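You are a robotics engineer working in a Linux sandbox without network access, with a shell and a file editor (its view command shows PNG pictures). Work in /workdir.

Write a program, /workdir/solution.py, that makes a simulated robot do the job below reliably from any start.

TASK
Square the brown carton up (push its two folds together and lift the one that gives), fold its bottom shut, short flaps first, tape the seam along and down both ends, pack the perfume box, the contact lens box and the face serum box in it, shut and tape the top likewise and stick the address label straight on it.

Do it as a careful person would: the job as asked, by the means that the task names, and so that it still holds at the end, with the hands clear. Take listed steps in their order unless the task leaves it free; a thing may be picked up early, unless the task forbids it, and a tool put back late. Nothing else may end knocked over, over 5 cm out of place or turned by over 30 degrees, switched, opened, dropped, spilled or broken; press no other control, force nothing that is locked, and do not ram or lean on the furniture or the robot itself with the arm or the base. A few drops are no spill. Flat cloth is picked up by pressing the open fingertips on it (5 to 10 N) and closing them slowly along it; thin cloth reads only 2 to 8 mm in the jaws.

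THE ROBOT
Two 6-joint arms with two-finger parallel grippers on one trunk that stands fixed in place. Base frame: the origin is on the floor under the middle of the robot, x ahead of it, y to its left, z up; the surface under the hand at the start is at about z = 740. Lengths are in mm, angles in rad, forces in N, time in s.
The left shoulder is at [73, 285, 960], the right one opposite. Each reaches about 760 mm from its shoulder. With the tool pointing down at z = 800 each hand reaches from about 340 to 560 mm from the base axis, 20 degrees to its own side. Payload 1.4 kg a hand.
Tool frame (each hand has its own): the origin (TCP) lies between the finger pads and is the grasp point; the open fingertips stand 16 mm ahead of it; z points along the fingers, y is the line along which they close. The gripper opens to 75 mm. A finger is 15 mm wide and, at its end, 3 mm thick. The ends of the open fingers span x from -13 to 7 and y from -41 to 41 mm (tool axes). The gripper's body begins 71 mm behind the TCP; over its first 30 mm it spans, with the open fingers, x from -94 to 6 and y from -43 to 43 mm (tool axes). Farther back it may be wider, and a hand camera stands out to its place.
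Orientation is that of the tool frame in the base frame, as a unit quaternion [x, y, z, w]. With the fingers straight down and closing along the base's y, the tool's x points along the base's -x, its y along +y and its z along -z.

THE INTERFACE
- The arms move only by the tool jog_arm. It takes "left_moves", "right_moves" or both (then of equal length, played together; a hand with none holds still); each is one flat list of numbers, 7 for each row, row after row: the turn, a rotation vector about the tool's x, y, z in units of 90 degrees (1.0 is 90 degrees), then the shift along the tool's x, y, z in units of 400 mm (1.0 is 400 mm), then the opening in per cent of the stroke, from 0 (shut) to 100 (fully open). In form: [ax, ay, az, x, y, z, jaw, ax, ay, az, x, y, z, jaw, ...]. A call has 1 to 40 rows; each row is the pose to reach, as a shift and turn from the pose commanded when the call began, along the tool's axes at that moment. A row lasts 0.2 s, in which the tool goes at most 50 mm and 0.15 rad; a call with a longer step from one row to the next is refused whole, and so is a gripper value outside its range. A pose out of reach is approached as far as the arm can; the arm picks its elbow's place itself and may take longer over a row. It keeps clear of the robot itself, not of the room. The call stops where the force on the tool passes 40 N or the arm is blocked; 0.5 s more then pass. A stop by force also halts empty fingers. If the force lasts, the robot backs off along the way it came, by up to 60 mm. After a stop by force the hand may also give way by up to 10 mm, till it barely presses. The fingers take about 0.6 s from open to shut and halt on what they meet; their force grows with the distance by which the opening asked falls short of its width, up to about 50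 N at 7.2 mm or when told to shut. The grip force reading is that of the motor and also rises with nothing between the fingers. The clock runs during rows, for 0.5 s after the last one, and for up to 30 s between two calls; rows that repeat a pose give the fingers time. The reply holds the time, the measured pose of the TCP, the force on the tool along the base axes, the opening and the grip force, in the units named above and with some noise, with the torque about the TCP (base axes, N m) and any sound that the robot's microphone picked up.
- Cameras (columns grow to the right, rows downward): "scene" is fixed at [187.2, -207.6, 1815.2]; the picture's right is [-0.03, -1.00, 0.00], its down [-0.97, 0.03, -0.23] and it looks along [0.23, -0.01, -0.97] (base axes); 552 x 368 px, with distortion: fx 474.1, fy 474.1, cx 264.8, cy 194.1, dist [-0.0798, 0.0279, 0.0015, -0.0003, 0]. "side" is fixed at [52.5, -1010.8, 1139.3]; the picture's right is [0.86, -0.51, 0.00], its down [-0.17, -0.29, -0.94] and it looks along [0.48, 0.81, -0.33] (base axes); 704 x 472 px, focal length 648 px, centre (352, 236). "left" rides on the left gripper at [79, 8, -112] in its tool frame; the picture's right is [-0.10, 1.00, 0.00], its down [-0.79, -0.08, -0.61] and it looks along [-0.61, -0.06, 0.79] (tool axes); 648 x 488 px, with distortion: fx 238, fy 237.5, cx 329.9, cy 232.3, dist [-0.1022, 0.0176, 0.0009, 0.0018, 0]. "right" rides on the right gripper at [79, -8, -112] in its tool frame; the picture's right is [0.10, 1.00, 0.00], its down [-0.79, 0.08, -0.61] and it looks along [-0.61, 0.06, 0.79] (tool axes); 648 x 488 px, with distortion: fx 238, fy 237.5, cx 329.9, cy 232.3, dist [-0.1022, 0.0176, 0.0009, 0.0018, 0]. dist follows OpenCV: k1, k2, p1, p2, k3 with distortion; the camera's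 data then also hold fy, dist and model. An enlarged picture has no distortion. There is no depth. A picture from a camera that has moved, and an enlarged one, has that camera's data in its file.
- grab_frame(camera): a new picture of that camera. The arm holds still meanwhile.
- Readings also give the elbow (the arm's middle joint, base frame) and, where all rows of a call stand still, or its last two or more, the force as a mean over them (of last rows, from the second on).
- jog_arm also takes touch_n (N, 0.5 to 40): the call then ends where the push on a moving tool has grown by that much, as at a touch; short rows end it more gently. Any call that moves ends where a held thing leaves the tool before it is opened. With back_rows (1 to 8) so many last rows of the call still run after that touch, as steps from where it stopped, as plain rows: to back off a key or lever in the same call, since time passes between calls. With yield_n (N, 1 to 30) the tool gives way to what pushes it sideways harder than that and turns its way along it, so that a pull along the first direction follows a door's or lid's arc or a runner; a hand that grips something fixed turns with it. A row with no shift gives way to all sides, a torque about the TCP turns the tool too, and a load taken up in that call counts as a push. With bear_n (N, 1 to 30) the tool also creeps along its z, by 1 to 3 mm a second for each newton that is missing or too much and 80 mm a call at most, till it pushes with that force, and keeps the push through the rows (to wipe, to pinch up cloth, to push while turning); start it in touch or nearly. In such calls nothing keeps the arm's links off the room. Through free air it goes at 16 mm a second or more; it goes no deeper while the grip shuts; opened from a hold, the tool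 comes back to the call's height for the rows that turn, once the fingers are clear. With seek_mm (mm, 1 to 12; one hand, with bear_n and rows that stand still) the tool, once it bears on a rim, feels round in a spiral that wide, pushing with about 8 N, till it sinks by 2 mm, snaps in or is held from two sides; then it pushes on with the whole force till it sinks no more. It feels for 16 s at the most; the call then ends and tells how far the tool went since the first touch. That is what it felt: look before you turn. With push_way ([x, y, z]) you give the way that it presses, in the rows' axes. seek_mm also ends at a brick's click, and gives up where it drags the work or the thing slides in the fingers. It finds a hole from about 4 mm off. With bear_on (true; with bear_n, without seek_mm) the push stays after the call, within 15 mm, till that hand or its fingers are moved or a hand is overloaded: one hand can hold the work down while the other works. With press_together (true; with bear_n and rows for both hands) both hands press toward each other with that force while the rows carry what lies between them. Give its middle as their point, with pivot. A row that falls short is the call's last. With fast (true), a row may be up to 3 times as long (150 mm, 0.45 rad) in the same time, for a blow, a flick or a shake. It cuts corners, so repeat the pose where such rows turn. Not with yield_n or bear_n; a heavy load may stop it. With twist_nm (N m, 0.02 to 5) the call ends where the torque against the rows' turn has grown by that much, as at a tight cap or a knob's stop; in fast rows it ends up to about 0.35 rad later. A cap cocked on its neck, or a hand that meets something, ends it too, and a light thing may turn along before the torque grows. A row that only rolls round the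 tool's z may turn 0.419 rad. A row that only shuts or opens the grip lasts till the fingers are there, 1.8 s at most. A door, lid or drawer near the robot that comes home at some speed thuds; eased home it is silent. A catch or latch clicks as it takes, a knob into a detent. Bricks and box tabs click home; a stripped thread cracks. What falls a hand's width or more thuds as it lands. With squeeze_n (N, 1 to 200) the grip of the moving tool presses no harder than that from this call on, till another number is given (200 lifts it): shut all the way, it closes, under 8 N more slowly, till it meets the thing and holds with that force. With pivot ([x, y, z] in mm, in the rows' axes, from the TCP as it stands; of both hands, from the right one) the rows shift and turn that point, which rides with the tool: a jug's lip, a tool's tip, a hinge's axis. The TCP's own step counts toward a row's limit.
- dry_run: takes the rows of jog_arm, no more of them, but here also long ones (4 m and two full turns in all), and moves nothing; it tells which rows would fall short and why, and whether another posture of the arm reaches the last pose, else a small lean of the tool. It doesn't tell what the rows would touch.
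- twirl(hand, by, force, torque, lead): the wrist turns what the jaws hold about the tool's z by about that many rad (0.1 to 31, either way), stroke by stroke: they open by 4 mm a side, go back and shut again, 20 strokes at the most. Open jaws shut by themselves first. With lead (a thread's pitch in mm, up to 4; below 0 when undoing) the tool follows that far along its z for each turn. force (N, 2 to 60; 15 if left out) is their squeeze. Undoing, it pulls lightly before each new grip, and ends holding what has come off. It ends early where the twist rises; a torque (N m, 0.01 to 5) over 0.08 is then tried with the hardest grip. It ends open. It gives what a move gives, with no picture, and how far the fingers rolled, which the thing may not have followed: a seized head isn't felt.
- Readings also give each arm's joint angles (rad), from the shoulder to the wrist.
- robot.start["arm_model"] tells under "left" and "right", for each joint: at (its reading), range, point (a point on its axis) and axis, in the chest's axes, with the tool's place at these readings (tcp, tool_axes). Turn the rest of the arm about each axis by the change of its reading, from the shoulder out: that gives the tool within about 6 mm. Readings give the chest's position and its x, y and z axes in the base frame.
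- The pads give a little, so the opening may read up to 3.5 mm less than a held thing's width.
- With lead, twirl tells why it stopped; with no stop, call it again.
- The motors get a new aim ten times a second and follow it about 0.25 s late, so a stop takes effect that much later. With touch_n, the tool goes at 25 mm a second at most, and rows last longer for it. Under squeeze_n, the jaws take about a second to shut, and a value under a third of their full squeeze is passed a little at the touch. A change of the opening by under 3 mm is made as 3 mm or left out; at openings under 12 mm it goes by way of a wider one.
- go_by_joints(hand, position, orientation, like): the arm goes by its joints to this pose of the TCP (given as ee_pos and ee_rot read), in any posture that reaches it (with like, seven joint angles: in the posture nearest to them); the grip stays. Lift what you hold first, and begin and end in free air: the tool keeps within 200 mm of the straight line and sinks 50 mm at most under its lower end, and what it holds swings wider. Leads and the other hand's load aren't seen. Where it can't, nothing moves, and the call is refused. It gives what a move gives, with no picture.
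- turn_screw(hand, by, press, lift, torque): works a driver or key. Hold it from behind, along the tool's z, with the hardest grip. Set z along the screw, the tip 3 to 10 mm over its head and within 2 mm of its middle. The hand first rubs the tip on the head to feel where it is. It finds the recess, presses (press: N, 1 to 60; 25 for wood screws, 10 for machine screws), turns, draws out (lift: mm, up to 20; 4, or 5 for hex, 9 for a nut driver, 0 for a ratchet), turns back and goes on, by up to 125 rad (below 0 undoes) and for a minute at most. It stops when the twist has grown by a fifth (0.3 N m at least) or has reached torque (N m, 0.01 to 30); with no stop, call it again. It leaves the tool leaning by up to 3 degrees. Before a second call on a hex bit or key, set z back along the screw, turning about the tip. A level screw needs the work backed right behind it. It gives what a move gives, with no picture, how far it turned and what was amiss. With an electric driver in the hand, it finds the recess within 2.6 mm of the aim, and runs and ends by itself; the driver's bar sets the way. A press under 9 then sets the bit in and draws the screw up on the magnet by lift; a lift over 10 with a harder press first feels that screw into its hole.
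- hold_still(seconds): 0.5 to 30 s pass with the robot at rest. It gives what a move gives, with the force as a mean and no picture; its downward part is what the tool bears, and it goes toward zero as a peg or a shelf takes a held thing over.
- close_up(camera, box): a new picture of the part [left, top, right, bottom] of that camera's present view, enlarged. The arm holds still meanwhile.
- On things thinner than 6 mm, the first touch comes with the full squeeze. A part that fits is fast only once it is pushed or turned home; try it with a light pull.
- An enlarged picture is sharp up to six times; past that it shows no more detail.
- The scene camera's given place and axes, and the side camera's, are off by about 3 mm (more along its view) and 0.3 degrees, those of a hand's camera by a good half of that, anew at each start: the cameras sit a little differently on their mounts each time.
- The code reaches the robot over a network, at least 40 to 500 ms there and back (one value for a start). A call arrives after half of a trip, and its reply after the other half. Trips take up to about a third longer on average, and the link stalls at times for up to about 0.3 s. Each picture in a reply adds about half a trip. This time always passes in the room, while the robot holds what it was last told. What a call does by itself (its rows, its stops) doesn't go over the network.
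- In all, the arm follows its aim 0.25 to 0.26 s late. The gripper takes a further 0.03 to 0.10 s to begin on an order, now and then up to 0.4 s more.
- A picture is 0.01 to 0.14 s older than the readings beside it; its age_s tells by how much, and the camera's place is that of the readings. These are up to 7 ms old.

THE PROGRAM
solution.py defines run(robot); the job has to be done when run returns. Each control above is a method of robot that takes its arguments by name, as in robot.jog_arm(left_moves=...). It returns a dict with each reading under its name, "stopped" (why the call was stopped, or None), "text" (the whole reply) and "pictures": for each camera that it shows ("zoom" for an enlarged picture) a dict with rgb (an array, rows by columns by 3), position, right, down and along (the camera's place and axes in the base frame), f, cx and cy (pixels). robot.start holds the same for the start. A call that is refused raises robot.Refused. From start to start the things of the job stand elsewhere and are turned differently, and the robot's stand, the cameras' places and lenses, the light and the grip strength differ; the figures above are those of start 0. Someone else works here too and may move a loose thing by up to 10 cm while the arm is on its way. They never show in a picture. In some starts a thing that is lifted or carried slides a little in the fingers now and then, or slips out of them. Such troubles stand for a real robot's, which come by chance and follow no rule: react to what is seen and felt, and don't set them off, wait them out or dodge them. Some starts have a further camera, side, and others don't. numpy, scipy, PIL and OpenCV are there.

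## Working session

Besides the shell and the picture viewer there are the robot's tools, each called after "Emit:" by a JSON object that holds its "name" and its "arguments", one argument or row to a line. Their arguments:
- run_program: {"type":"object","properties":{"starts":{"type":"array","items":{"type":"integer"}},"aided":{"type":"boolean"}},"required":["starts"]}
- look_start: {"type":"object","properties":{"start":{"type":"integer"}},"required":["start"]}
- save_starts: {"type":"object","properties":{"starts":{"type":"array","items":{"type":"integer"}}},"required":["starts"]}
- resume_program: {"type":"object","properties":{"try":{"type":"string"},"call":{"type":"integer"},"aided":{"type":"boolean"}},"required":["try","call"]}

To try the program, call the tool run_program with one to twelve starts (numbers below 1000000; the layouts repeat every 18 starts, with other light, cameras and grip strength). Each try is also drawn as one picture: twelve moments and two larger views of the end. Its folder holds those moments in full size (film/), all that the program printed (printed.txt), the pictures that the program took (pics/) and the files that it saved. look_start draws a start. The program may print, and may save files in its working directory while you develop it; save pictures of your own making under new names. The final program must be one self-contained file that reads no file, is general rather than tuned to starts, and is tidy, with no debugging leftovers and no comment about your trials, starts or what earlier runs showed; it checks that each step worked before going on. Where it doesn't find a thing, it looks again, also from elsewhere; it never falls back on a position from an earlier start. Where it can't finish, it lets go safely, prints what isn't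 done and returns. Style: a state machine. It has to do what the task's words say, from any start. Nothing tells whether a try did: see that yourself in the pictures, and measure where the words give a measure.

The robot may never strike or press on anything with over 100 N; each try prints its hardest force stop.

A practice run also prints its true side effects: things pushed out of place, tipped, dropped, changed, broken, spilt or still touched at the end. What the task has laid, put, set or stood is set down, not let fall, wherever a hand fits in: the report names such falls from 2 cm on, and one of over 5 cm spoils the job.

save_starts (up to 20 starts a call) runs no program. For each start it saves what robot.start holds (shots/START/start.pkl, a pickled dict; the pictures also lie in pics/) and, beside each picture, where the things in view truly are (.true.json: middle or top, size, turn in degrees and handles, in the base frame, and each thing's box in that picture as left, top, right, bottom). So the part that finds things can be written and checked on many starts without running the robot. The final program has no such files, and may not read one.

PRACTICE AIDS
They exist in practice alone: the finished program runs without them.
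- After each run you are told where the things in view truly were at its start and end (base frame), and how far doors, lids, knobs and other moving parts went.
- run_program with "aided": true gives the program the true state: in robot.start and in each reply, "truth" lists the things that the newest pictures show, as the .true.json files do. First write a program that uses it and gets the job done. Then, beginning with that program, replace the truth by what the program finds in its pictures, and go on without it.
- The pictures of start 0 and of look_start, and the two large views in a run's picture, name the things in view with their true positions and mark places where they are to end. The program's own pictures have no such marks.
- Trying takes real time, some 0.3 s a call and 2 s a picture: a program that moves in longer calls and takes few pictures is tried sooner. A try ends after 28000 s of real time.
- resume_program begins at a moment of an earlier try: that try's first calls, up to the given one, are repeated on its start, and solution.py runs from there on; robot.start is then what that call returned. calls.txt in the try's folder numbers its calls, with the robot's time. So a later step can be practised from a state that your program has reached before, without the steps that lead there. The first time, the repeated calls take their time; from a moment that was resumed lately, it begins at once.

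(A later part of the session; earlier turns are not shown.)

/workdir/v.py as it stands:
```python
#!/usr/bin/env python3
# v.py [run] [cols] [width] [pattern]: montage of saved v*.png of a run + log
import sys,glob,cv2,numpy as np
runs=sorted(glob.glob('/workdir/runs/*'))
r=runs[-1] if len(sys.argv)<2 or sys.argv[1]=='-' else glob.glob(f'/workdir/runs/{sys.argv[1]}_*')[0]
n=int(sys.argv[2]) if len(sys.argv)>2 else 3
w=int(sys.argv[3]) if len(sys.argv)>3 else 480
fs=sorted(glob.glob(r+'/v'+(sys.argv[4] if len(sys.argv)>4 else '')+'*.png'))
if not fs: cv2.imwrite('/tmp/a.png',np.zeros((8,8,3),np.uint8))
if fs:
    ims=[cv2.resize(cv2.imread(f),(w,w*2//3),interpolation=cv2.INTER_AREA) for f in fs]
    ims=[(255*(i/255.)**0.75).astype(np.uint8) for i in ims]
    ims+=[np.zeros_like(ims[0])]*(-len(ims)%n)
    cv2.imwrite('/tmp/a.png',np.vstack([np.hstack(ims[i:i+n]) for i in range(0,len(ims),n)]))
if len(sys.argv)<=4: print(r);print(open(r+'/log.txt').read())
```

```bash
cd /workdir && ls dev dev/gone && wc -l dev/*.py && cat dev/exp0.py
```

```text
dev:
arms.py
body.py
cam.py
carton.py
exp.py
exp0.py
eyes.py
fake.py
flat.py
fold.py
gone
gun.py
kin.py
lab.py
label.py
moves.py
off.py
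old
rig.py
rig0.py
sight.py
tape.py
turn.py
x_dev.py

dev/gone:
x_best.py
x_flip.py
x_fold.py
x_pack.py
x_tape.py
x_turn.py
  234 dev/arms.py
   57 dev/body.py
  231 dev/cam.py
   92 dev/carton.py
   64 dev/exp.py
   32 dev/exp0.py
   96 dev/eyes.py
   39 dev/fake.py
   37 dev/flat.py
  178 dev/fold.py
   34 dev/gun.py
  130 dev/kin.py
   13 dev/lab.py
   35 dev/label.py
   54 dev/moves.py
   23 dev/off.py
  137 dev/rig.py
  106 dev/rig0.py
  111 dev/sight.py
  171 dev/tape.py
   61 dev/turn.py
   26 dev/x_dev.py
 1961 total
def run(robot):
    g=Rig(robot,('057','i'));a=g.a;K=g.m['K']
    def park(*hs):
        for h in hs: a.travel(h,PARK[h],boxes+K.panels())
    G=pose(rot(Z,22*DEG),(457,-492,740));boxes=g.boxes(tuple(GOODS)+('gun',))
    H=take_gun(g,G,boxes+K.panels());t=Taper(a,g.e,K,H,boxes)
    t.lay();put_gun(g,G,boxes+K.panels());boxes=g.boxes(tuple(GOODS));park(*HANDS);K=g.see(K,'taped',(15,15,6,0,0,0,0,0));g.zoom('side',K.middle,130,'side');g.ck('m')
    h=LEFT;own=SIDE[h]*K.left;p=K.middle+own*HALF[0]
    watch(g,h,p,[unit(-own-.6*Z),unit(-own-Z),unit(-own-Z+.5*K.far),unit(-own-1.5*Z)],boxes+K.panels(),(200,240,280));g.zoom(h,p,70,h+' end')
    L=pose(rot(Z,-28*DEG),(535,101,815))
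    feeder=[block(564,86,-28*DEG,(120,118,75))];boxes=g.boxes(tuple(GOODS)+('address label','label feeder'))+feeder
    at=lambda back=0,up=0:pinching_label(L,30,1,back,up)
    a.grip(h,26,squeeze_n=200);a.travel(h,at(45),boxes+K.panels(),keep=12);a.move(h,at(8),speed=40);a.settle({h:at(8)})
    a.move(h,shifted(a.aim(h),8*L[:3,0]),speed=40);g.show('on',[h])
    a.grip(h,0);a.move(h,at(0,45),speed=30);a.move(h,at(0,120),speed=60)
    P=label_place(K,h);way=laying_way(P,30,1);a.load[h]=np.array([(x,0,z,22) for x in(-15,15) for z in(35,60,85)],float)
    a.travel(h,way[0],boxes+K.panels(),keep=20);a.settle({h:way[0]});g.zoom('scene',P[:3,3]+40*Z,110,'held');g.ck('n');a.load[h]=None
    off=a.aim(h)@inv(way[0]);way=[off@T for T in way]
    a.move(h,*way[1:4],speed=30);g.zoom('side',P[:3,3],70,'half');a.move(h,*way[4:],speed=30);g.show('laid',[h]);g.zoom('side',P[:3,3],70,'laid')
    o=OTHER[h];at=need(smoothing_posture(a,P,o,K,boxes,a.balls(h),(0,42)),'press')
    a.grip(o,36);a.travel(o,at(0,30),boxes+K.panels(),keep=12);a.move(o,at(0,2),speed=40)
    for x in(0,42): a.move(o,a.exerting(o,at(x),(TIP,-4*Z)),speed=40);note('press',a.miss(o,at(x)),a.felt(o,TIP))
    g.zoom('side',P[:3,3],70,'pressed');g.ck('o')
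    a.move(h,shifted(a.aim(h),4*Z),jaws={h:16});a.rest();g.zoom('side',P[:3,3],70,'opened')
    a.shift(h,-40*P[:3,0],speed=30);g.zoom('side',P[:3,3],70,'out');a.shift(h,50*Z)
    a.move(o,at(42,40));park(o)
    at=need(smoothing_posture(a,P,h,K,boxes,a.balls(o),(42,-48)),'smooth')
    for gap in(36,0):
        a.grip(h,gap);a.travel(h,at(30,30),boxes+K.panels(),keep=12);a.move(h,at(30,2),speed=40)
        for x in(30,-10,-50): a.move(h,a.exerting(h,at(x),(TIP,-4*Z+1.5*K.left)),speed=40);note('smooth',x,a.miss(h,at(x))@P[:3,:3],a.felt(h,TIP))
        a.move(h,at(-50,30))
    park(h);g.zoom('side',P[:3,3],70,'end');g.zoom('scene',P[:3,3],110,'end');log('target',P[:3,3],K.yaw);g.ck('q')
```

Emit:
{"name": "resume_program", "arguments": {
  "try": "057_start8",
  "call": 743
}}

```text
start 8: the program ran to its end; ended at 1297 s after 140 calls; force stops 0; side effects: none; picture: runs/064_start8/film.png
truly, at the start (base frame, mm): brown carton middle [340.0, -108.0, 742.0], turned -79.0 degrees; perfume box middle [357.0, 194.0, 758.0], turned 119.0 degrees; brown carton inside top [296.0, -117.0, 818.0], turned -79.0 degrees; contact lens box middle [272.0, 184.0, 753.0], turned 95.0 degrees; face serum box middle [526.0, 264.0, 757.0], turned -100.0 degrees; address label middle [535.0, 101.0, 815.0], turned -118.0 degrees; brown carton left wall middle [334.0, -79.0, 748.0], turned to 2.0 degrees (shut 90.0, open 0.0); brown carton left bottom flap middle [251.0, -96.0, 748.0], turned to 0.0 degrees (shut 90.0, open 0.0); brown carton front bottom flap middle [253.0, -126.0, 742.0], turned to 0.0 degrees (shut 90.0, open 0.0); brown carton left top flap middle [417.0, -62.0, 748.0], turned to 0.0 degrees (shut 90.0, open 0.0); brown carton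 back wall middle [370.0, -255.0, 751.0], turned to 178.0 degrees (shut 90.0, open 0.0); brown carton front top flap middle [427.0, -91.0, 742.0], turned to 0.0 degrees (shut 90.0, open 0.0); brown carton back bottom flap middle [283.0, -273.0, 751.0], turned to 0.0 degrees (shut 90.0, open 0.0); brown carton right wall middle [376.0, -285.0, 744.0], turned to 2.0 degrees (shut 90.0, open 0.0); brown carton right bottom flap middle [293.0, -302.0, 744.0], turned to -0.0 degrees (shut 90.0, open 0.0); brown carton back top flap middle [457.0, -238.0, 751.0], turned to 0.0 degrees (shut 90.0, open 0.0)
truly, at the end (base frame, mm): brown carton middle [359.0, 2.0, 792.0], turned -54.0 degrees; perfume box middle [311.0, -39.0, 765.0], turned -58.0 degrees; address label middle [274.0, -64.0, 845.0], turned -143.0 degrees; red tape gun middle [449.0, -492.0, 769.0], turned 22.0 degrees
truly, parts that move: brown carton left wall turns from 90 (shut) to 0 (open) degrees: 2 at the start, 2 to 88.8 on the way, 88.8 at the end; brown carton left bottom flap turns from 90 (shut) to 0 (open) degrees: 0 at the start, 0 to 89.7 on the way, 89.7 at the end; brown carton front bottom flap turns from 90 (shut) to 0 (open) degrees: 0 at the start, 0 to 0 on the way, 0 at the end; brown carton left top flap turns from 90 (shut) to 0 (open) degrees: 0 at the start, 0 to 91.7 on the way, 90 at the end; brown carton back wall turns from 90 (shut) to 0 (open) degrees: 178 at the start, 91.2 to 178 on the way, 91.2 at the end; brown carton front top flap turns from 90 (shut) to 0 (open) degrees: 0 at the start, 0 to 90.4 on the way, 90.3 at the end; brown carton back bottom flap turns from 90 (shut) to 0 (open) degrees: 0 at the start, 0 to 90 on the way, 90 at the end; brown carton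 right wall turns from 90 (shut) to 0 (open) degrees: 2 at the start, 2 to 88.8 on the way, 88.8 at the end
CK m 828
CK n 846
CK o 857
CK q 883
```

```bash
cd /workdir && ./v.py - 4 400 | sed 's/np.float64//g; s/array//g' | cut -c1-170
```

```text
/workdir/runs/064_start8
gun [ 455.7 -491.6] 0.7567567567567568 0.484375 21.8
  . flat [-1.  -0.3 -6.2] [ 0.5  8.2 -1.7]
  . grip [0.  0.5 0.  0.9 0.9 0.3] 0.5
  . grip [0.  0.4 0.  0.9 0.9 0.3] 0.5
  . roller [-143.  -50.  -30.] [   2.7 -145.   -40.5] -29.2 [-0.4 -1. ] [ 0.6  0.9 -1.9]
  . grip [0.  0.4 0.  0.9 0.8 0.3] 0.5
  . roller [-131.  -50.  -30.] [   0.4 -132.2  -47.8] -29.6 [-0.5 -0.4] [ 1.5  0.8 -1.8]
   TEXT[770] heard: rip, snap, rip
  . grip [0.  0.4 0.  1.  2.  0.3] 0.5
  . roller [-121.  -50.  -30.    6.    0.] [   5.5 -118.4  -55.4] -28.7 [-1.8 -1.1] [-5.8  5.2  1. ]
   TEXT[772] heard: snap, rip, rip
  . grip [0.  0.3 0.  1.1 2.3 0.3] 0.5
  . roller [-121.   -8.  -22.    5.    2.] [   8.9 -119.4   -3.7] -21.2 [-0.8 -1.1] [-5.5  4.7  1.3]
   TEXT[774] heard: rip
  . grip [0.  0.3 0.  1.1 2.3 0.3] 0.5
  . roller [-121.   20.  -15.    0.    1.] [   0.8 -115.9   27.3] -16.9 [1.9 0.9] [ 2.5  0.6 -2.9]
  . grip [0.  0.4 0.  1.1 2.3 0.3] 0.5
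  . roller [-102.   18.  -12.    1.    0.] [ -1.6 -88.8  19.3] -14.9 [-0.1  0.8] [ 3.2  0.7 -3.3]
   TEXT[778] heard: rip
  . grip [ 0.  -1.8  0.   0.6 -0.2  0.3] 0.5
  . roller [-95.  12. -10.   1.  -7.] [ -1.6 -82.4  10.4] -12.1 [-0.7  1.1] [-5.1 -1.  -8.1]
  . grip [ 0.  -4.9  0.   1.  -0.1  0.3] 0.5
  . roller [-65.  12.  -6.   1.  -7.] [ -0.4 -76.9  11. ] -4.9 [0.5 0.7] [-6.6 -0.7 -6.4]
   TEXT[782] heard: rip
  . grip [ 0.  -5.1  0.   1.2  0.2  0.4] 0.5
  . roller [-30.  12.  -3.   1.  -7.] [ 13.2 -55.   13. ] 1.6 [ 1.1 -3.4] [-7.2  0.9 -4.2]
   TEXT[784] heard: snap, rip
  . grip [ 0.  -5.5  0.   1.2  0.3  0.4] 0.5
  . roller [ 0. 12.  0.  1. -7.] [13.3 -2.1 12.8] 0.4 [ 0.1 -1.3] [-9.5  0.3 -2.2]
   TEXT[790] heard: rip
  . pin [ 0.9 -0.9  7. ] [-1.7  2.9 -6. ] [ 2.1  2.1 -8.6]
   TEXT[791] heard: rip, rip
  . grip [ 0.  -5.5  0.   1.3  0.5  0.4] 0.5
  . roller [35 12  8  1 -7] [13.7 40.5 13.8] 7.4 [ 0.1 -0.8] [-9.2  1.  -1.1]
   TEXT[793] heard: rip
  . grip [ 0.  -5.5  0.   1.3  0.7  0.4] 0.5
  . roller [65 12 18  1 -7] [ 9.  66.2 14.5] 19.0 [0.  0.2] [-6.6  2.5 -3.2]
   TEXT[795] heard: rip
  . grip [ 0.  -5.7  0.   1.5  1.2  0.4] 0.5
  . roller [92 12 30  1 -7] [ 3.4 87.1 14.5] 32.1 [-0.   1.2] [-5.4  3.4 -5.2]
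   TEXT[797] heard: rip
  . grip [ 0.  -5.7  0.   1.5  1.2  0.4] 0.5
  . roller [100  13  36   1   0] [  2.2 110.8  15.1] 34.1 [-0.5  0.7] [ 2.8 -1.3 -2.4]
  . grip [ 0.  -5.7  0.   1.5  1.2  0.4] 0.5
  . roller [127.  13.  50.   2.   0.] [  3.2 137.5  10. ] 48.1 [-0.4  0. ] [ 2.2 -1.1 -0.3]
  . grip [ 0.  -5.7  0.   1.5  1.2  0.4] 0.5
  . roller [127.  -3.  60.   0.  -1.] [ -3.9 123.6  -6.3] 60.0 [0.8 0.2] [ 1.4 -1.2 -0.3]
   TEXT[803] heard: rip
  . grip [ 0.  -5.6  0.   1.2  0.4  0.4] 0.5
  . roller [121. -10.  60.  -4.  -2.] [ -1.7 116.3 -18.1] 58.6 [ 1.2 -0.5] [ 1.1 -5.9  0.4]
  . grip [ 0.  -5.6  0.   1.2  0.4  0.4] 0.4
  . roller [121. -30.  60.  -4.  -2.] [ -1.7 115.4 -32.5] 59.4 [ 0.5 -0.3] [ 1.1 -6.3 -0. ]
   TEXT[807] heard: rip, snap, rip
  . grip [ 0.  -5.6  0.   1.2  0.3  0.4] 0.4
  . roller [121. -50.  60.  -4.  -2.] [ -1.8 115.9 -49.7] 59.6 [0.2 0.1] [ 1.  -5.7  0.9]
  . grip [ 0.  -5.5  0.   1.2  0.3  0.4] 0.5
  . roller [121. -50.  48.  -3.  -2.] [ -2.  115.5 -48.5] 48.9 [-0.2  0.2] [ 2.2 -5.3 -1.1]
   TEXT[811] heard: snap
  . grip [ 0.  -5.5  0.   1.2  0.3  0.4] 0.5
  . roller [121. -50.  40.  -3.  -2.] [ -1.5 114.7 -48.4] 40.6 [-0.2  0. ] [ 1.7 -5.1 -2.1]
  . grip [ 0.  -5.5  0.   1.3  0.3  0.4] 0.5
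  . roller [164. -50.  30.] [ -2.9 148.3 -42.8] 33.1 [-0.1  0.3] [ 3.1 -1.4 -3.2]
  . grip [ 0.  -5.5  0.   1.2  0.3  0.4] 0.5
  . roller [164.  60.  20.] [ -1.  159.   63.2] 20.6 [ 0.  -0.2] [ 4.6 -1.1 -4.9]
taped t=1208.8 382.4 -141.1 792 yaw 44.7 skew 90 [90 90 90 90] 0.85  TRUE 
CK m 828
on t=1226.7 l tip [503.2 118.8 816.7] dp [ 0.  -0.   6.7] dr [-0.4 -1.3  0.6] F [-3.6  0.7  2.1] gap 26.3
CK n 846
laid t=1244.0 l tip [ 333.8 -144.8  855.8] dp [ 3.4 -4.1  9.9] dr [-1.6 -1.7  0.3] F [-1.5  2.7  6.5] gap 0.3
  . press [-1.2 -0.   1.6] [ 0.4  0.2 -5. ]
  . press [-12.4   3.8   2.5] [ 2.6 -1.4 -4.2]
CK o 857
  . smooth 30 [-2.2 -0.5 -1.5] [-1.4  1.1 -3.9]
  . smooth -10 [19.2 -2.4  0.9] [-7.3  8.3  1.4]
  . smooth -50 [18.6 -2.8  1.3] [-7.5  8.6  1.9]
  . smooth 30 [-0.5  0.8 -1.9] [-1.8  1.1 -3.6]
  . smooth -10 [17.9 -2.5  0.4] [-6.9  7.7  1.1]
  . smooth -50 [16.6 -3.4  0.6] [-6.8  7.8  1.5]
target [ 356.9 -166.5  844.4] 44.70000011459155
CK q 883
```

View /tmp/a.png

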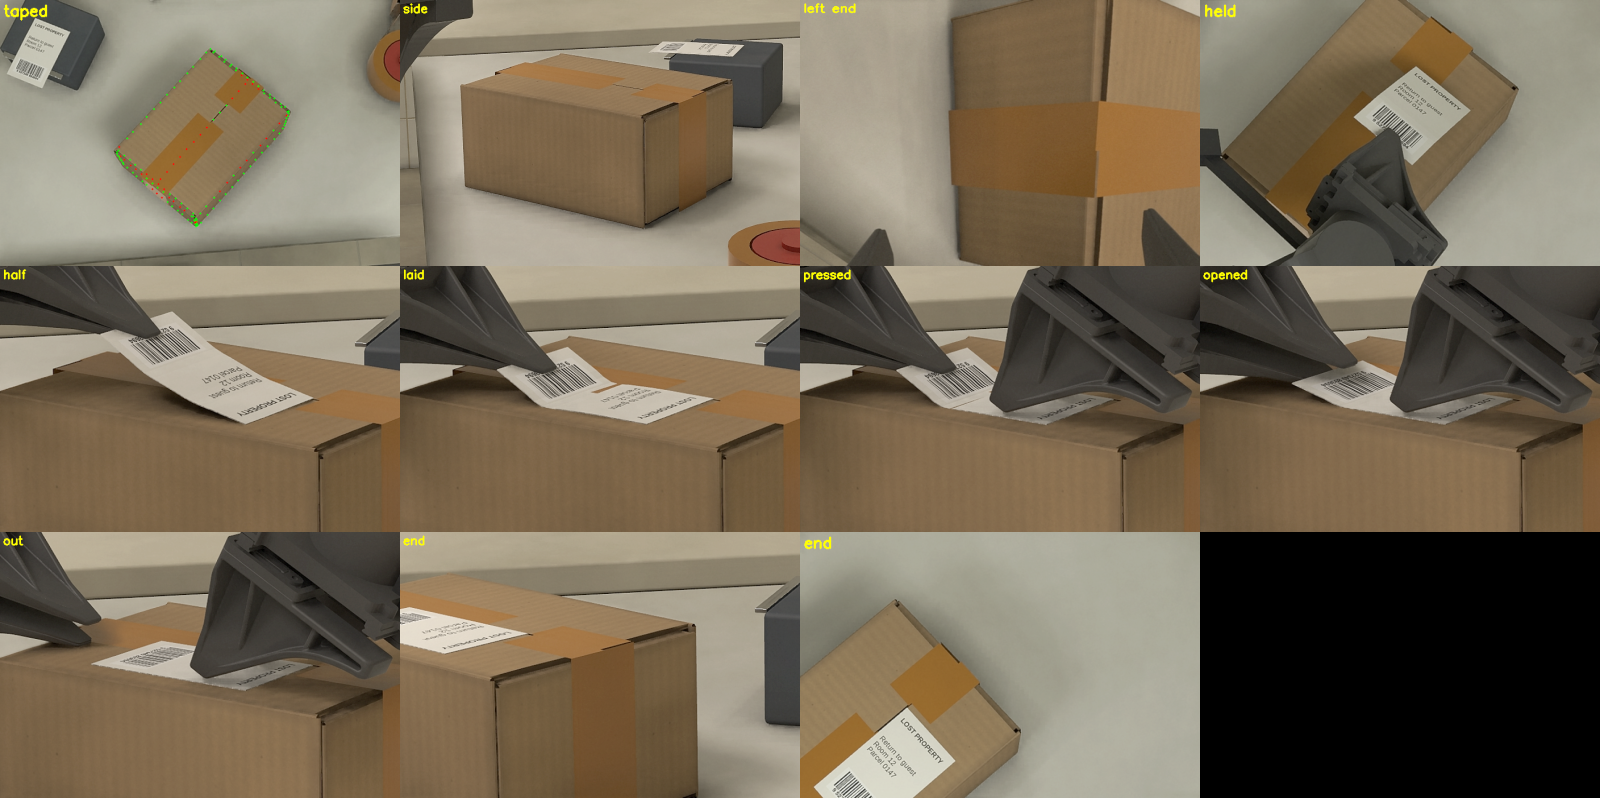

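```bash
cd /workdir && cat dev/kin.py dev/arms.py dev/moves.py dev/carton.py
```

```text
from collections import namedtuple
from functools import partial
from itertools import product

import numpy as np
import cv2
from scipy.optimize import least_squares
from scipy.spatial.transform import Rotation as Rot

# ---------------------------------------------------------------- geometry

X, Y, Z = np.eye(3)
DEG = np.pi / 180
LEFT, RIGHT = "left", "right"


def vec(*a):
    return np.array(a, float)


def unit(v):
    v = np.asarray(v, float)
    return v / np.linalg.norm(v)


def wrap(a):
    return (a + np.pi) % (2 * np.pi) - np.pi


def rot(axis, angle):
    return cv2.Rodrigues(unit(axis) * angle)[0]


def rotvec(R):
    return Rot.from_matrix(R).as_rotvec()


def pose(R, p):
    T = np.eye(4)
    T[:3, :3], T[:3, 3] = R, p
    return T


def inv(T):
    return pose(T[:3, :3].T, -T[:3, :3].T @ T[:3, 3])


def apply(T, p):
    return np.asarray(p, float) @ T[:3, :3].T + T[:3, 3]


def shifted(T, d):
    return pose(T[:3, :3], T[:3, 3] + d)


def turned(T, axis, angle, about):
    R = rot(axis, angle)
    return pose(R @ T[:3, :3], about + R @ (T[:3, 3] - about))


def frame(z, x):
    """Axes with the given z, and x as near to the given one as can be."""
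    z = unit(z)
    x = unit(x - z * np.dot(x, z))
    return np.column_stack([x, np.cross(z, x), z])


def blend(A, B, s):
    R = A[:3, :3] @ cv2.Rodrigues(rotvec(A[:3, :3].T @ B[:3, :3]) * s)[0]
    return pose(R, A[:3, 3] + s * (B[:3, 3] - A[:3, 3]))


def apart(A, B):
    """Distance and angle between two poses."""
    c = (np.trace(A[:3, :3].T @ B[:3, :3]) - 1) / 2
    return np.linalg.norm(A[:3, 3] - B[:3, 3]), np.arccos(np.clip(c, -1, 1))


# ---------------------------------------------------------------- arm model

SIDE = {LEFT: 1.0, RIGHT: -1.0}
MOUNT = {LEFT: vec(60, 300, 960), RIGHT: vec(60, -300, 960)}
SHOULDER, UPPER, FORE, WRIST, HAND, OFFSET, BEND = 20.0, 264.0, 252.2, 74.0, 166.3, 44.0, 0.2402
Q_LOW = vec(-2.583, -1.536, 0.035, -1.536, 0.035, -2.059)
Q_HIGH = vec(3.019, 2.059, 2.96, 1.536, 3.107, 2.059)


def chain(hand, q):
    """Tool pose, joint points and joint axes at the six joint angles q."""
    s = SIDE[hand]
    radial = vec(np.cos(q[0]), -s * np.sin(q[0]), 0)
    normal = vec(-radial[1], radial[0], 0)

    def way(a):
        return radial * np.sin(a) + Z * np.cos(a)

    p1 = MOUNT[hand] + SHOULDER * radial
    p2 = p1 + UPPER * way(q[1])
    p3 = p2 + FORE * way(q[1] + q[2] - BEND)
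    pitch = q[1] + q[2] + q[3]
    p4 = p3 + WRIST * way(pitch)
    back = way(pitch + np.pi / 2)
    z = way(pitch) * np.sin(q[4]) - s * normal * np.cos(q[4])
    side = vec(z[1] * back[2] - z[2] * back[1], z[2] * back[0] - z[0] * back[2], z[0] * back[1] - z[1] * back[0])
    x = back * np.cos(q[5]) - s * side * np.sin(q[5])
    y = side * np.cos(q[5]) + s * back * np.sin(q[5])
    T = pose(np.column_stack([x, y, z]), p4 + HAND * z + OFFSET * x)
    return T, np.array([MOUNT[hand], p1, p2, p3, p4, p4]), np.array([-s * Z, normal, normal, normal, -s * back, -s * z])


def solve(hand, T):
    """Joint angles for a tool pose (elbow up), and how far they are from their ends (rad; below 0: out of reach)."""
    s = SIDE[hand]
    x, z = T[:3, 0], T[:3, 2]
    w = T[:3, 3] - HAND * z - OFFSET * x - MOUNT[hand]
    yaw = np.arctan2(w[1], w[0])
    radial = vec(np.cos(yaw), np.sin(yaw), 0)
    normal = vec(-radial[1], radial[0], 0)
    pitch = np.arctan2(z @ radial, z[2]) % (2 * np.pi)
    r = w @ radial - SHOULDER - WRIST * np.sin(pitch)
    h = w[2] - WRIST * np.cos(pitch)
    c = (r * r + h * h - UPPER ** 2 - FORE ** 2) / (2 * UPPER * FORE)
    elbow = np.arccos(np.clip(c, -1, 1))
    q1 = np.arctan2(r, h) - np.arctan2(FORE * np.sin(elbow), UPPER + FORE * np.cos(elbow))
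    q2 = elbow + BEND
    back = radial * np.cos(pitch) - Z * np.sin(pitch)
    q5 = np.arctan2(s * (T[:3, 1] @ back), x @ back)
    q = vec(-s * yaw, q1, q2, wrap(pitch - q1 - q2), np.arccos(np.clip(-s * (z @ normal), -1, 1)), q5)
    stretch = elbow - 0.3 if c < 1 else -0.3 - (c - 1)
    return q, min(np.min(q - Q_LOW), np.min(Q_HIGH - q), stretch)

# ---------------------------------------------------------------- moving the arms

HANDS = (LEFT, RIGHT)
OTHER = {LEFT: RIGHT, RIGHT: LEFT}
STROKE = 75.0
STIFFNESS = vec(80, 80, 80, 16, 10, 10) * 1000
BODY = [block(30, 0, 0, (260, 850, 125))] + [block(*MOUNT[h][:2], 0, (104, 92, 250)) for h in HANDS]
TOP = pose(np.eye(3), (900, 0, TABLE - 50)), vec(780, 1500, 50)


class Trouble(Exception):
    """A step can't go on as planned."""


def down(yaw=0.0, pitch=0.0, roll=0.0):
    """Tool axes pointing down, turned by yaw; the fingers lean outward by pitch and to the left by roll (degrees)."""
    return rot(Z, yaw * DEG) @ rot(Y, -pitch * DEG) @ rot(X, roll * DEG) @ np.diag([-1.0, 1, -1])


def placed(R, point, on_tool=TIP):
    """The tool pose with axes R that puts a point of the tool at a given place."""
    return pose(R, np.asarray(point, float) - R @ np.asarray(on_tool, float))


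class Arms:
    """Both arms, in true poses: what the motors read is corrected by each arm's joint offsets and shift."""

    def __init__(self, robot):
        self.robot, self.reading = robot, robot.start
        self.fix = {h: np.zeros(9) for h in HANDS}
        self.sent = {h: self.raw(h) for h in HANDS}
        self.jaw = {h: 100.0 for h in HANDS}
        self.load = {h: None for h in HANDS}
        self.random = np.random.default_rng(0)
        self.heard = ""

    def raw(self, hand):
        return pose(Rot.from_quat(self.reading[hand + "_ee_rot"]).as_matrix(), self.reading[hand + "_ee_pos"])

    def joints(self, hand):
        return np.delete(np.array(self.reading[hand + "_joint angles"], float), 2)

    def true(self, hand, T, fix=None):
        fix = self.fix[hand] if fix is None else fix
        return shifted(chain(hand, solve(hand, T)[0] + fix[:6])[0], fix[6:])

    def solve(self, hand, T):
        """The motors' angles for a true pose, and their distance from the joints' ends."""
        q, margin = solve(hand, shifted(T, -self.fix[hand][6:]))
        own = q - self.fix[hand][:6]
        return own, min(margin, np.min(own - Q_LOW), np.min(Q_HIGH - own))

    def forward(self, hand, q):
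        return shifted(chain(hand, q + self.fix[hand][:6])[0], self.fix[hand][6:])

    def at(self, hand):
        return self.true(hand, self.raw(hand))

    def aim(self, hand):
        return self.true(hand, self.sent[hand])

    def miss(self, hand, T=None):
        """How far the fingertips are from where they are aimed, or from where they would be with the tool at T."""
        return apply(self.at(hand), TIP) - apply(self.aim(hand) if T is None else T, TIP)

    def gap(self, hand):
        return float(self.reading[hand + "_finger_gap"])

    def force(self, hand):
        return np.array(self.reading.get(hand + "_mean force", self.reading[hand + "_wrist_force"]), float)

    def balls(self, hand, T=None, gap=None):
        T = self.at(hand) if T is None else T
        return balls_at(hand, T, self.gap(hand) if gap is None else gap, self.load[hand])

    def rest(self, seconds=0.5):
        self.reading = self.robot.hold_still(seconds=seconds)

    def play(self, paths, jaws=None, **options):
        """Plays true poses as rows. Returns why it was stopped, or None."""
        self.jaw.update(jaws or {})
        count = max(map(len, paths.values()))
        raws = {}
        for hand, path in paths.items():
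            solved = [self.solve(hand, T) for T in path]
            if min(margin for _, margin in solved) < 0:
                raise Trouble(f"the {hand} hand can't reach that far")
            raws[hand] = [chain(hand, q)[0] for q, _ in solved]
            raws[hand] += raws[hand][-1:] * (count - len(path))
        for first in range(0, count, 40):
            rows = {}
            for hand, path in raws.items():
                steps = [inv(self.sent[hand]) @ T for T in path[first:first + 40]]
                rows[hand + "_moves"] = [float(v) for D in steps
                                         for v in (*rotvec(D[:3, :3]) / (np.pi / 2), *D[:3, 3] / 400, self.jaw[hand])]
            self.reading = self.robot.jog_arm(**rows, **options)
            self.heard += "".join(line for line in self.reading["text"].split("\n") if "heard" in line)
            stopped, short = self.reading["stopped"], "out of reach" in self.reading["text"]
            for hand, path in raws.items():
                self.sent[hand] = self.raw(hand) if short else path[:first + 40][-1]
            if stopped:
                self.sent = {h: self.raw(h) for h in HANDS}
            if short:
                raise Trouble("an arm fell short of its way")
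            if stopped:
                return stopped
        return None

    def follow(self, ways, speed=150.0, spin=0.5, jaws=None, **options):
        """Takes each hand from its aim through its poses, all in step, setting off and arriving gently."""
        count = max(map(len, ways.values()))
        ways = {h: [self.aim(h)] + list(w) + list(w[-1:]) * (count - len(w)) for h, w in ways.items()}
        times = [0.0]
        for i in range(count):
            need = 1e-4
            for hand, way in ways.items():
                far, turn = apart(way[i], way[i + 1])
                swing = np.abs(self.solve(hand, way[i])[0] - self.solve(hand, way[i + 1])[0]).max()
                need = max(need, far / min(speed, 220), turn / min(spin, 0.65), swing / 0.8)
            times.append(times[-1] + need)
        rows = int(np.ceil(times[-1] / 0.2)) + (1 if times[-1] > 0.4 else 0)
        pace = np.ones(rows)
        pace[[0, -1]] = 0.5
        moments = np.interp(np.cumsum(pace) / pace.sum() * times[-1], times, np.arange(count + 1))
        legs = np.minimum(moments.astype(int), count - 1)
        paths = {h: [blend(w[i], w[i + 1], m - i) for i, m in zip(legs, moments)] for h, w in ways.items()}
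        return self.play(paths, jaws, **options)

    def move(self, hand, *way, **options):
        return self.follow({hand: way}, **options)

    def shift(self, hand, by, **options):
        return self.move(hand, shifted(self.aim(hand), np.asarray(by, float)), **options)

    def grip(self, hand, opening, **options):
        """Opens or shuts the fingers to so many mm."""
        return self.play({hand: [self.aim(hand)]}, {hand: float(np.clip(opening / STROKE * 100, 0, 100))}, **options)

    def settle(self, goals, within=0.6, tries=3):
        """Trims the aims till the hands are read at their goals."""
        for _ in range(tries):
            off = {h: T for h, T in goals.items()
                   if apart(T, self.at(h))[0] > within or apart(T, self.at(h))[1] > within / 100}
            if not off:
                return
            self.follow({h: [T @ inv(self.at(h)) @ self.aim(h)] for h, T in off.items()})

    def levers(self, hand, T, on_tool):
        """Joint torques (N mm) for each newton along the base axes at a point of the tool."""
        _, points, axes = chain(hand, self.solve(hand, T)[0] + self.fix[hand][:6])
        return np.cross(axes, apply(T, on_tool) - self.fix[hand][6:] - points)

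    def exerting(self, hand, T, *pushes):
        """The aim at which the soft arm stands at T while it exerts these (point of the tool, force)."""
        torque = sum(self.levers(hand, T, point) @ force for point, force in pushes)
        return self.forward(hand, self.solve(hand, T)[0] + torque / STIFFNESS)

    def felt(self, hand, on_tool, *known):
        """The force that the tool exerts at a point, besides the known ones, judged by how the joints give way."""
        T = self.at(hand)
        give = self.solve(hand, self.aim(hand))[0] - self.solve(hand, T)[0]
        give -= sum(self.levers(hand, T, point) @ force for point, force in known) / STIFFNESS
        return np.linalg.lstsq(self.levers(hand, T, on_tool) / STIFFNESS[:, None], give, rcond=None)[0]

    def press_through(self, ways, speed=50.0):
        """Leads loaded hands through poses, adding to each pose what the arm has given way so far."""
        for goals in zip(*ways.values()):
            aims = {}
            for hand, T in zip(ways, goals):
                give = self.solve(hand, self.aim(hand))[0] - self.solve(hand, self.at(hand))[0]
                aims[hand] = [self.forward(hand, self.solve(hand, T)[0] + give)]
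            stopped = self.follow(aims, speed)
            if stopped:
                return stopped
        return None

    def room(self, hand, T, boxes, others, gap=None):
        """How far hand, load and arm stay from the boxes, the table, the trunk and the other arm's balls."""
        balls = self.balls(hand, T, gap)
        return min(clearance(balls, boxes + [TOP] + BODY), ball_clearance(balls, others) - 10, own_clearance(hand, T, balls))

    def route(self, hand, goal, boxes, keep=20.0):
        """Poses that lead the hand by its joints to the goal, clear of everything."""
        others = self.balls(OTHER[hand])
        start = self.aim(hand)
        (first, _), (last, margin) = self.solve(hand, start), self.solve(hand, goal)
        if margin < 0:
            raise Trouble(f"the {hand} hand can't reach that far")
        ends = [(T, self.room(hand, T, boxes, others)) for T in (start, goal)]
        if ends[1][1] < 0:
            raise Trouble(f"no room for the {hand} hand there")

        def poses(a, b):
            n = int(np.abs(b - a).max() / 0.05) + 1
            return [self.forward(hand, a + (b - a) * (i + 1) / n) for i in range(n)]

        def clear(a, b):
            way = poses(a, b)
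            for T in way[len(way) // 2::2] + way[::2]:
                need = min([keep] + [room - 2 + 0.15 * apart(T, end)[0] for end, room in ends])
                if self.room(hand, T, boxes, others) < need:
                    return False
            return True

        def lifted(T, q):
            ups = [self.solve(hand, shifted(T, dz * Z + dx * X)) for dz in (60, 130, 210, 300) for dx in (0, -60)]
            return [q] + [up for up, margin in ups if margin > 0.02 and clear(q, up)]

        def length(stops):
            return sum(np.abs(b - a).max() for a, b in zip(stops[:-1], stops[1:]))

        def joined(stops):
            return [T for a, b in zip(stops[:-1], stops[1:]) for T in poses(a, b)]

        if clear(first, last):
            return poses(first, last)
        outs, ins = lifted(start, first), lifted(goal, last)
        for stops in sorted(([first, a, b, last] for a in outs for b in ins), key=length):
            if clear(stops[1], stops[2]):
                return joined(stops)
        for attempt in range(150):
            a, b = outs[self.random.integers(len(outs))], ins[self.random.integers(len(ins))]
            via = np.clip((a + b) / 2 + self.random.normal(0, 0.25 + attempt / 200, 6), Q_LOW + 0.15, Q_HIGH - 0.15)
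            same = np.abs(self.solve(hand, self.forward(hand, via))[0] - via).max() < 1e-3
            way = joined([first, a, via, b, last]) if same and clear(a, via) and clear(via, b) else None
            if way and min(self.solve(hand, T)[1] for T in way) > 0:
                return way
        raise Trouble(f"no clear way for the {hand} hand")

    def travel(self, hand, goal, boxes, keep=20.0, speed=220.0, spin=0.65, jaws=None):
        stopped = self.follow({hand: self.route(hand, goal, boxes, keep)}, speed, spin, jaws)
        if stopped:
            raise Trouble(f"the {hand} hand was stopped on its way: {stopped}")

# ---------------------------------------------------------------- choosing postures

Posture = namedtuple("Posture", "spare at")


def choices(*ranges):
    """All combinations, those of early entries first."""
    indices = sorted(product(*(range(len(r)) for r in ranges)), key=sum)
    return [tuple(r[i] for r, i in zip(ranges, index)) for index in indices]


def score(arms, hand, steps, gap, others, enough, beat):
    """The least of reach margin (in half degrees) and clearance (mm) over steps: (pose, boxes to avoid, boxes the tip may touch)."""
    worst = enough
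    for T, _, _ in steps:
        worst = min(worst, arms.solve(hand, T)[1] / DEG * 2 - 6)
        if worst <= beat:
            return worst
    for T, avoid, touch in steps:
        balls = arms.balls(hand, T, gap)
        depth = (balls[:, :3] - T[:3, 3]) @ T[:3, 2] + balls[:, 3]
        hind = balls[(depth < -12) | (np.arange(len(balls)) >= 2 * len(FINGER))]
        worst = min(worst, clearance(balls, avoid + BODY), clearance(hind, touch + [TOP]), own_clearance(hand, T, balls))
        if others is not None:
            worst = min(worst, ball_clearance(balls, others) - 10)
        if worst <= beat:
            break
    return worst


def choose(arms, hand, at, options, steps, gap, enough, others=None):
    """Of the postures at(option, ...), the first whose steps have enough room, else the one with most."""
    top = Posture(-np.inf, None)
    for option in options:
        posture = partial(at, option)
        spare = score(arms, hand, steps(posture), gap, others, enough, top.spare)
        if spare > top.spare:
            top = Posture(spare, posture)
        if spare >= enough:
            break
    return top


def need(posture, what, least=0.0):
    """A posture's poses, if it has room."""
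    if posture.spare < least:
        raise Trouble(f"no room to {what}")
    return posture.at


def leaning(away, lean, x):
    """Tool axes pointing down, the hand leaning by so many degrees toward a level direction."""
    return frame(-Z * np.cos(lean * DEG) - away * np.sin(lean * DEG), x)

# ---------------------------------------------------------------- the opened carton

LONG, WIDE, BOARD, FLAP = 210.0, 150.0, 3.6, 76.8
BOTTOM, LID = -1, 1
WALL_HALF, FLAP_HALF = (50.4, 46.8), (102.5, 72.0)
HALF = vec(LONG / 2 + BOARD, WALL_HALF[0] + BOARD / 2, WIDE / 2 + BOARD)


class Carton:
    """Pose and shape. Its frame: origin in the middle, x along the long walls, y toward the lid, z from wall 0 to wall 2.

    Walls 0 and 2 are the long ones, 1 (at +x) and 3 the short ones. skew is the angle between walls 0 and 3;
    flaps[end][wall] is 0 in line with the wall and 90 degrees when shut.
    """

    def __init__(self, T, skew=np.pi / 2, flaps=None):
        self.T, self.skew = T, skew
        self.flaps = {end: np.zeros(4) if flaps is None else np.array(flaps[end], float) for end in (BOTTOM, LID)}

    def copy(self, T=None):
        return Carton(self.T if T is None else T, self.skew, self.flaps)

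    def wall(self, i):
        """The middle of a wall's board, its direction round the carton and its outward normal, in the carton's frame."""
        slant = vec(np.cos(self.skew), 0, np.sin(self.skew))
        along = (X, slant, -X, -slant)[i]
        out = vec(along[2], 0, -along[0])
        middle = (-WIDE / 2 * slant, LONG / 2 * X, WIDE / 2 * slant, -LONG / 2 * X)[i]
        return middle + BOARD / 2 * out, along, out

    def flap(self, end, i, angle=None):
        """The middle of a flap's crease, the crease's direction, the flap's direction and its outer normal."""
        middle, along, out = self.wall(i)
        a = self.flaps[end][i] if angle is None else angle
        return (middle + end * WALL_HALF[i % 2] * Y, along,
                end * Y * np.cos(a) - out * np.sin(a), out * np.cos(a) + end * Y * np.sin(a))

    def panels(self):
        """Walls, bottom flaps and lid flaps as boxes in the base frame."""
        boxes = []
        for i in range(4):
            middle, along, out = self.wall(i)
            boxes.append((pose(np.column_stack([along, np.cross(out, along), out]), middle),
                          vec((LONG, WIDE)[i % 2] / 2, WALL_HALF[i % 2], BOARD / 2)))
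        for end in (BOTTOM, LID):
            for i in range(4):
                crease, along, way, out = self.flap(end, i)
                boxes.append((pose(np.column_stack([along, np.cross(out, along), out]), crease + way * FLAP / 2),
                              vec(FLAP_HALF[i % 2], FLAP / 2, BOARD / 2)))
        return [(self.T @ T, half) for T, half in boxes]

    def without(self, *flaps):
        """The panels but for some flaps, each given as (end, wall), and walls, each given as (0, wall)."""
        gone = [{0: 0, BOTTOM: 4, LID: 8}[end] + i for end, i in flaps]
        return [box for k, box in enumerate(self.panels()) if k not in gone]

    @property
    def middle(self):
        return self.T[:3, 3]

    @property
    def left(self):
        """The level direction along the long walls, toward the robot's left."""
        return unit(self.T[:3, 0] * (1, 1, 0)) * np.sign(self.T[1, 0])

    @property
    def far(self):
        return np.cross(self.left, Z)

    @property
    def yaw(self):
        return np.arctan2(self.far[1], self.far[0]) / DEG

    @property
    def upper(self):
        """The end that points up."""
        return LID if self.T[2, 1] > 0 else BOTTOM

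    def facing(self, way):
        """The wall that faces that way."""
        return max(range(4), key=lambda i: self.T[:3, :3] @ self.wall(i)[2] @ way)

    def moved(self, x, y, yaw):
        """The same carton at another place on the table."""
        return self.copy(pose(rot(Z, (yaw - self.yaw) * DEG) @ self.T[:3, :3], (x, y, self.T[2, 3])))

    def set_down(self, T=None):
        """The carton turned as T, and resting on the table."""
        T = self.T if T is None else T
        low = min(B[2, 3] - np.abs(B[2, :3]) @ half for B, half in self.copy(T).panels())
        return self.copy(shifted(T, (TABLE - low) * Z))
```

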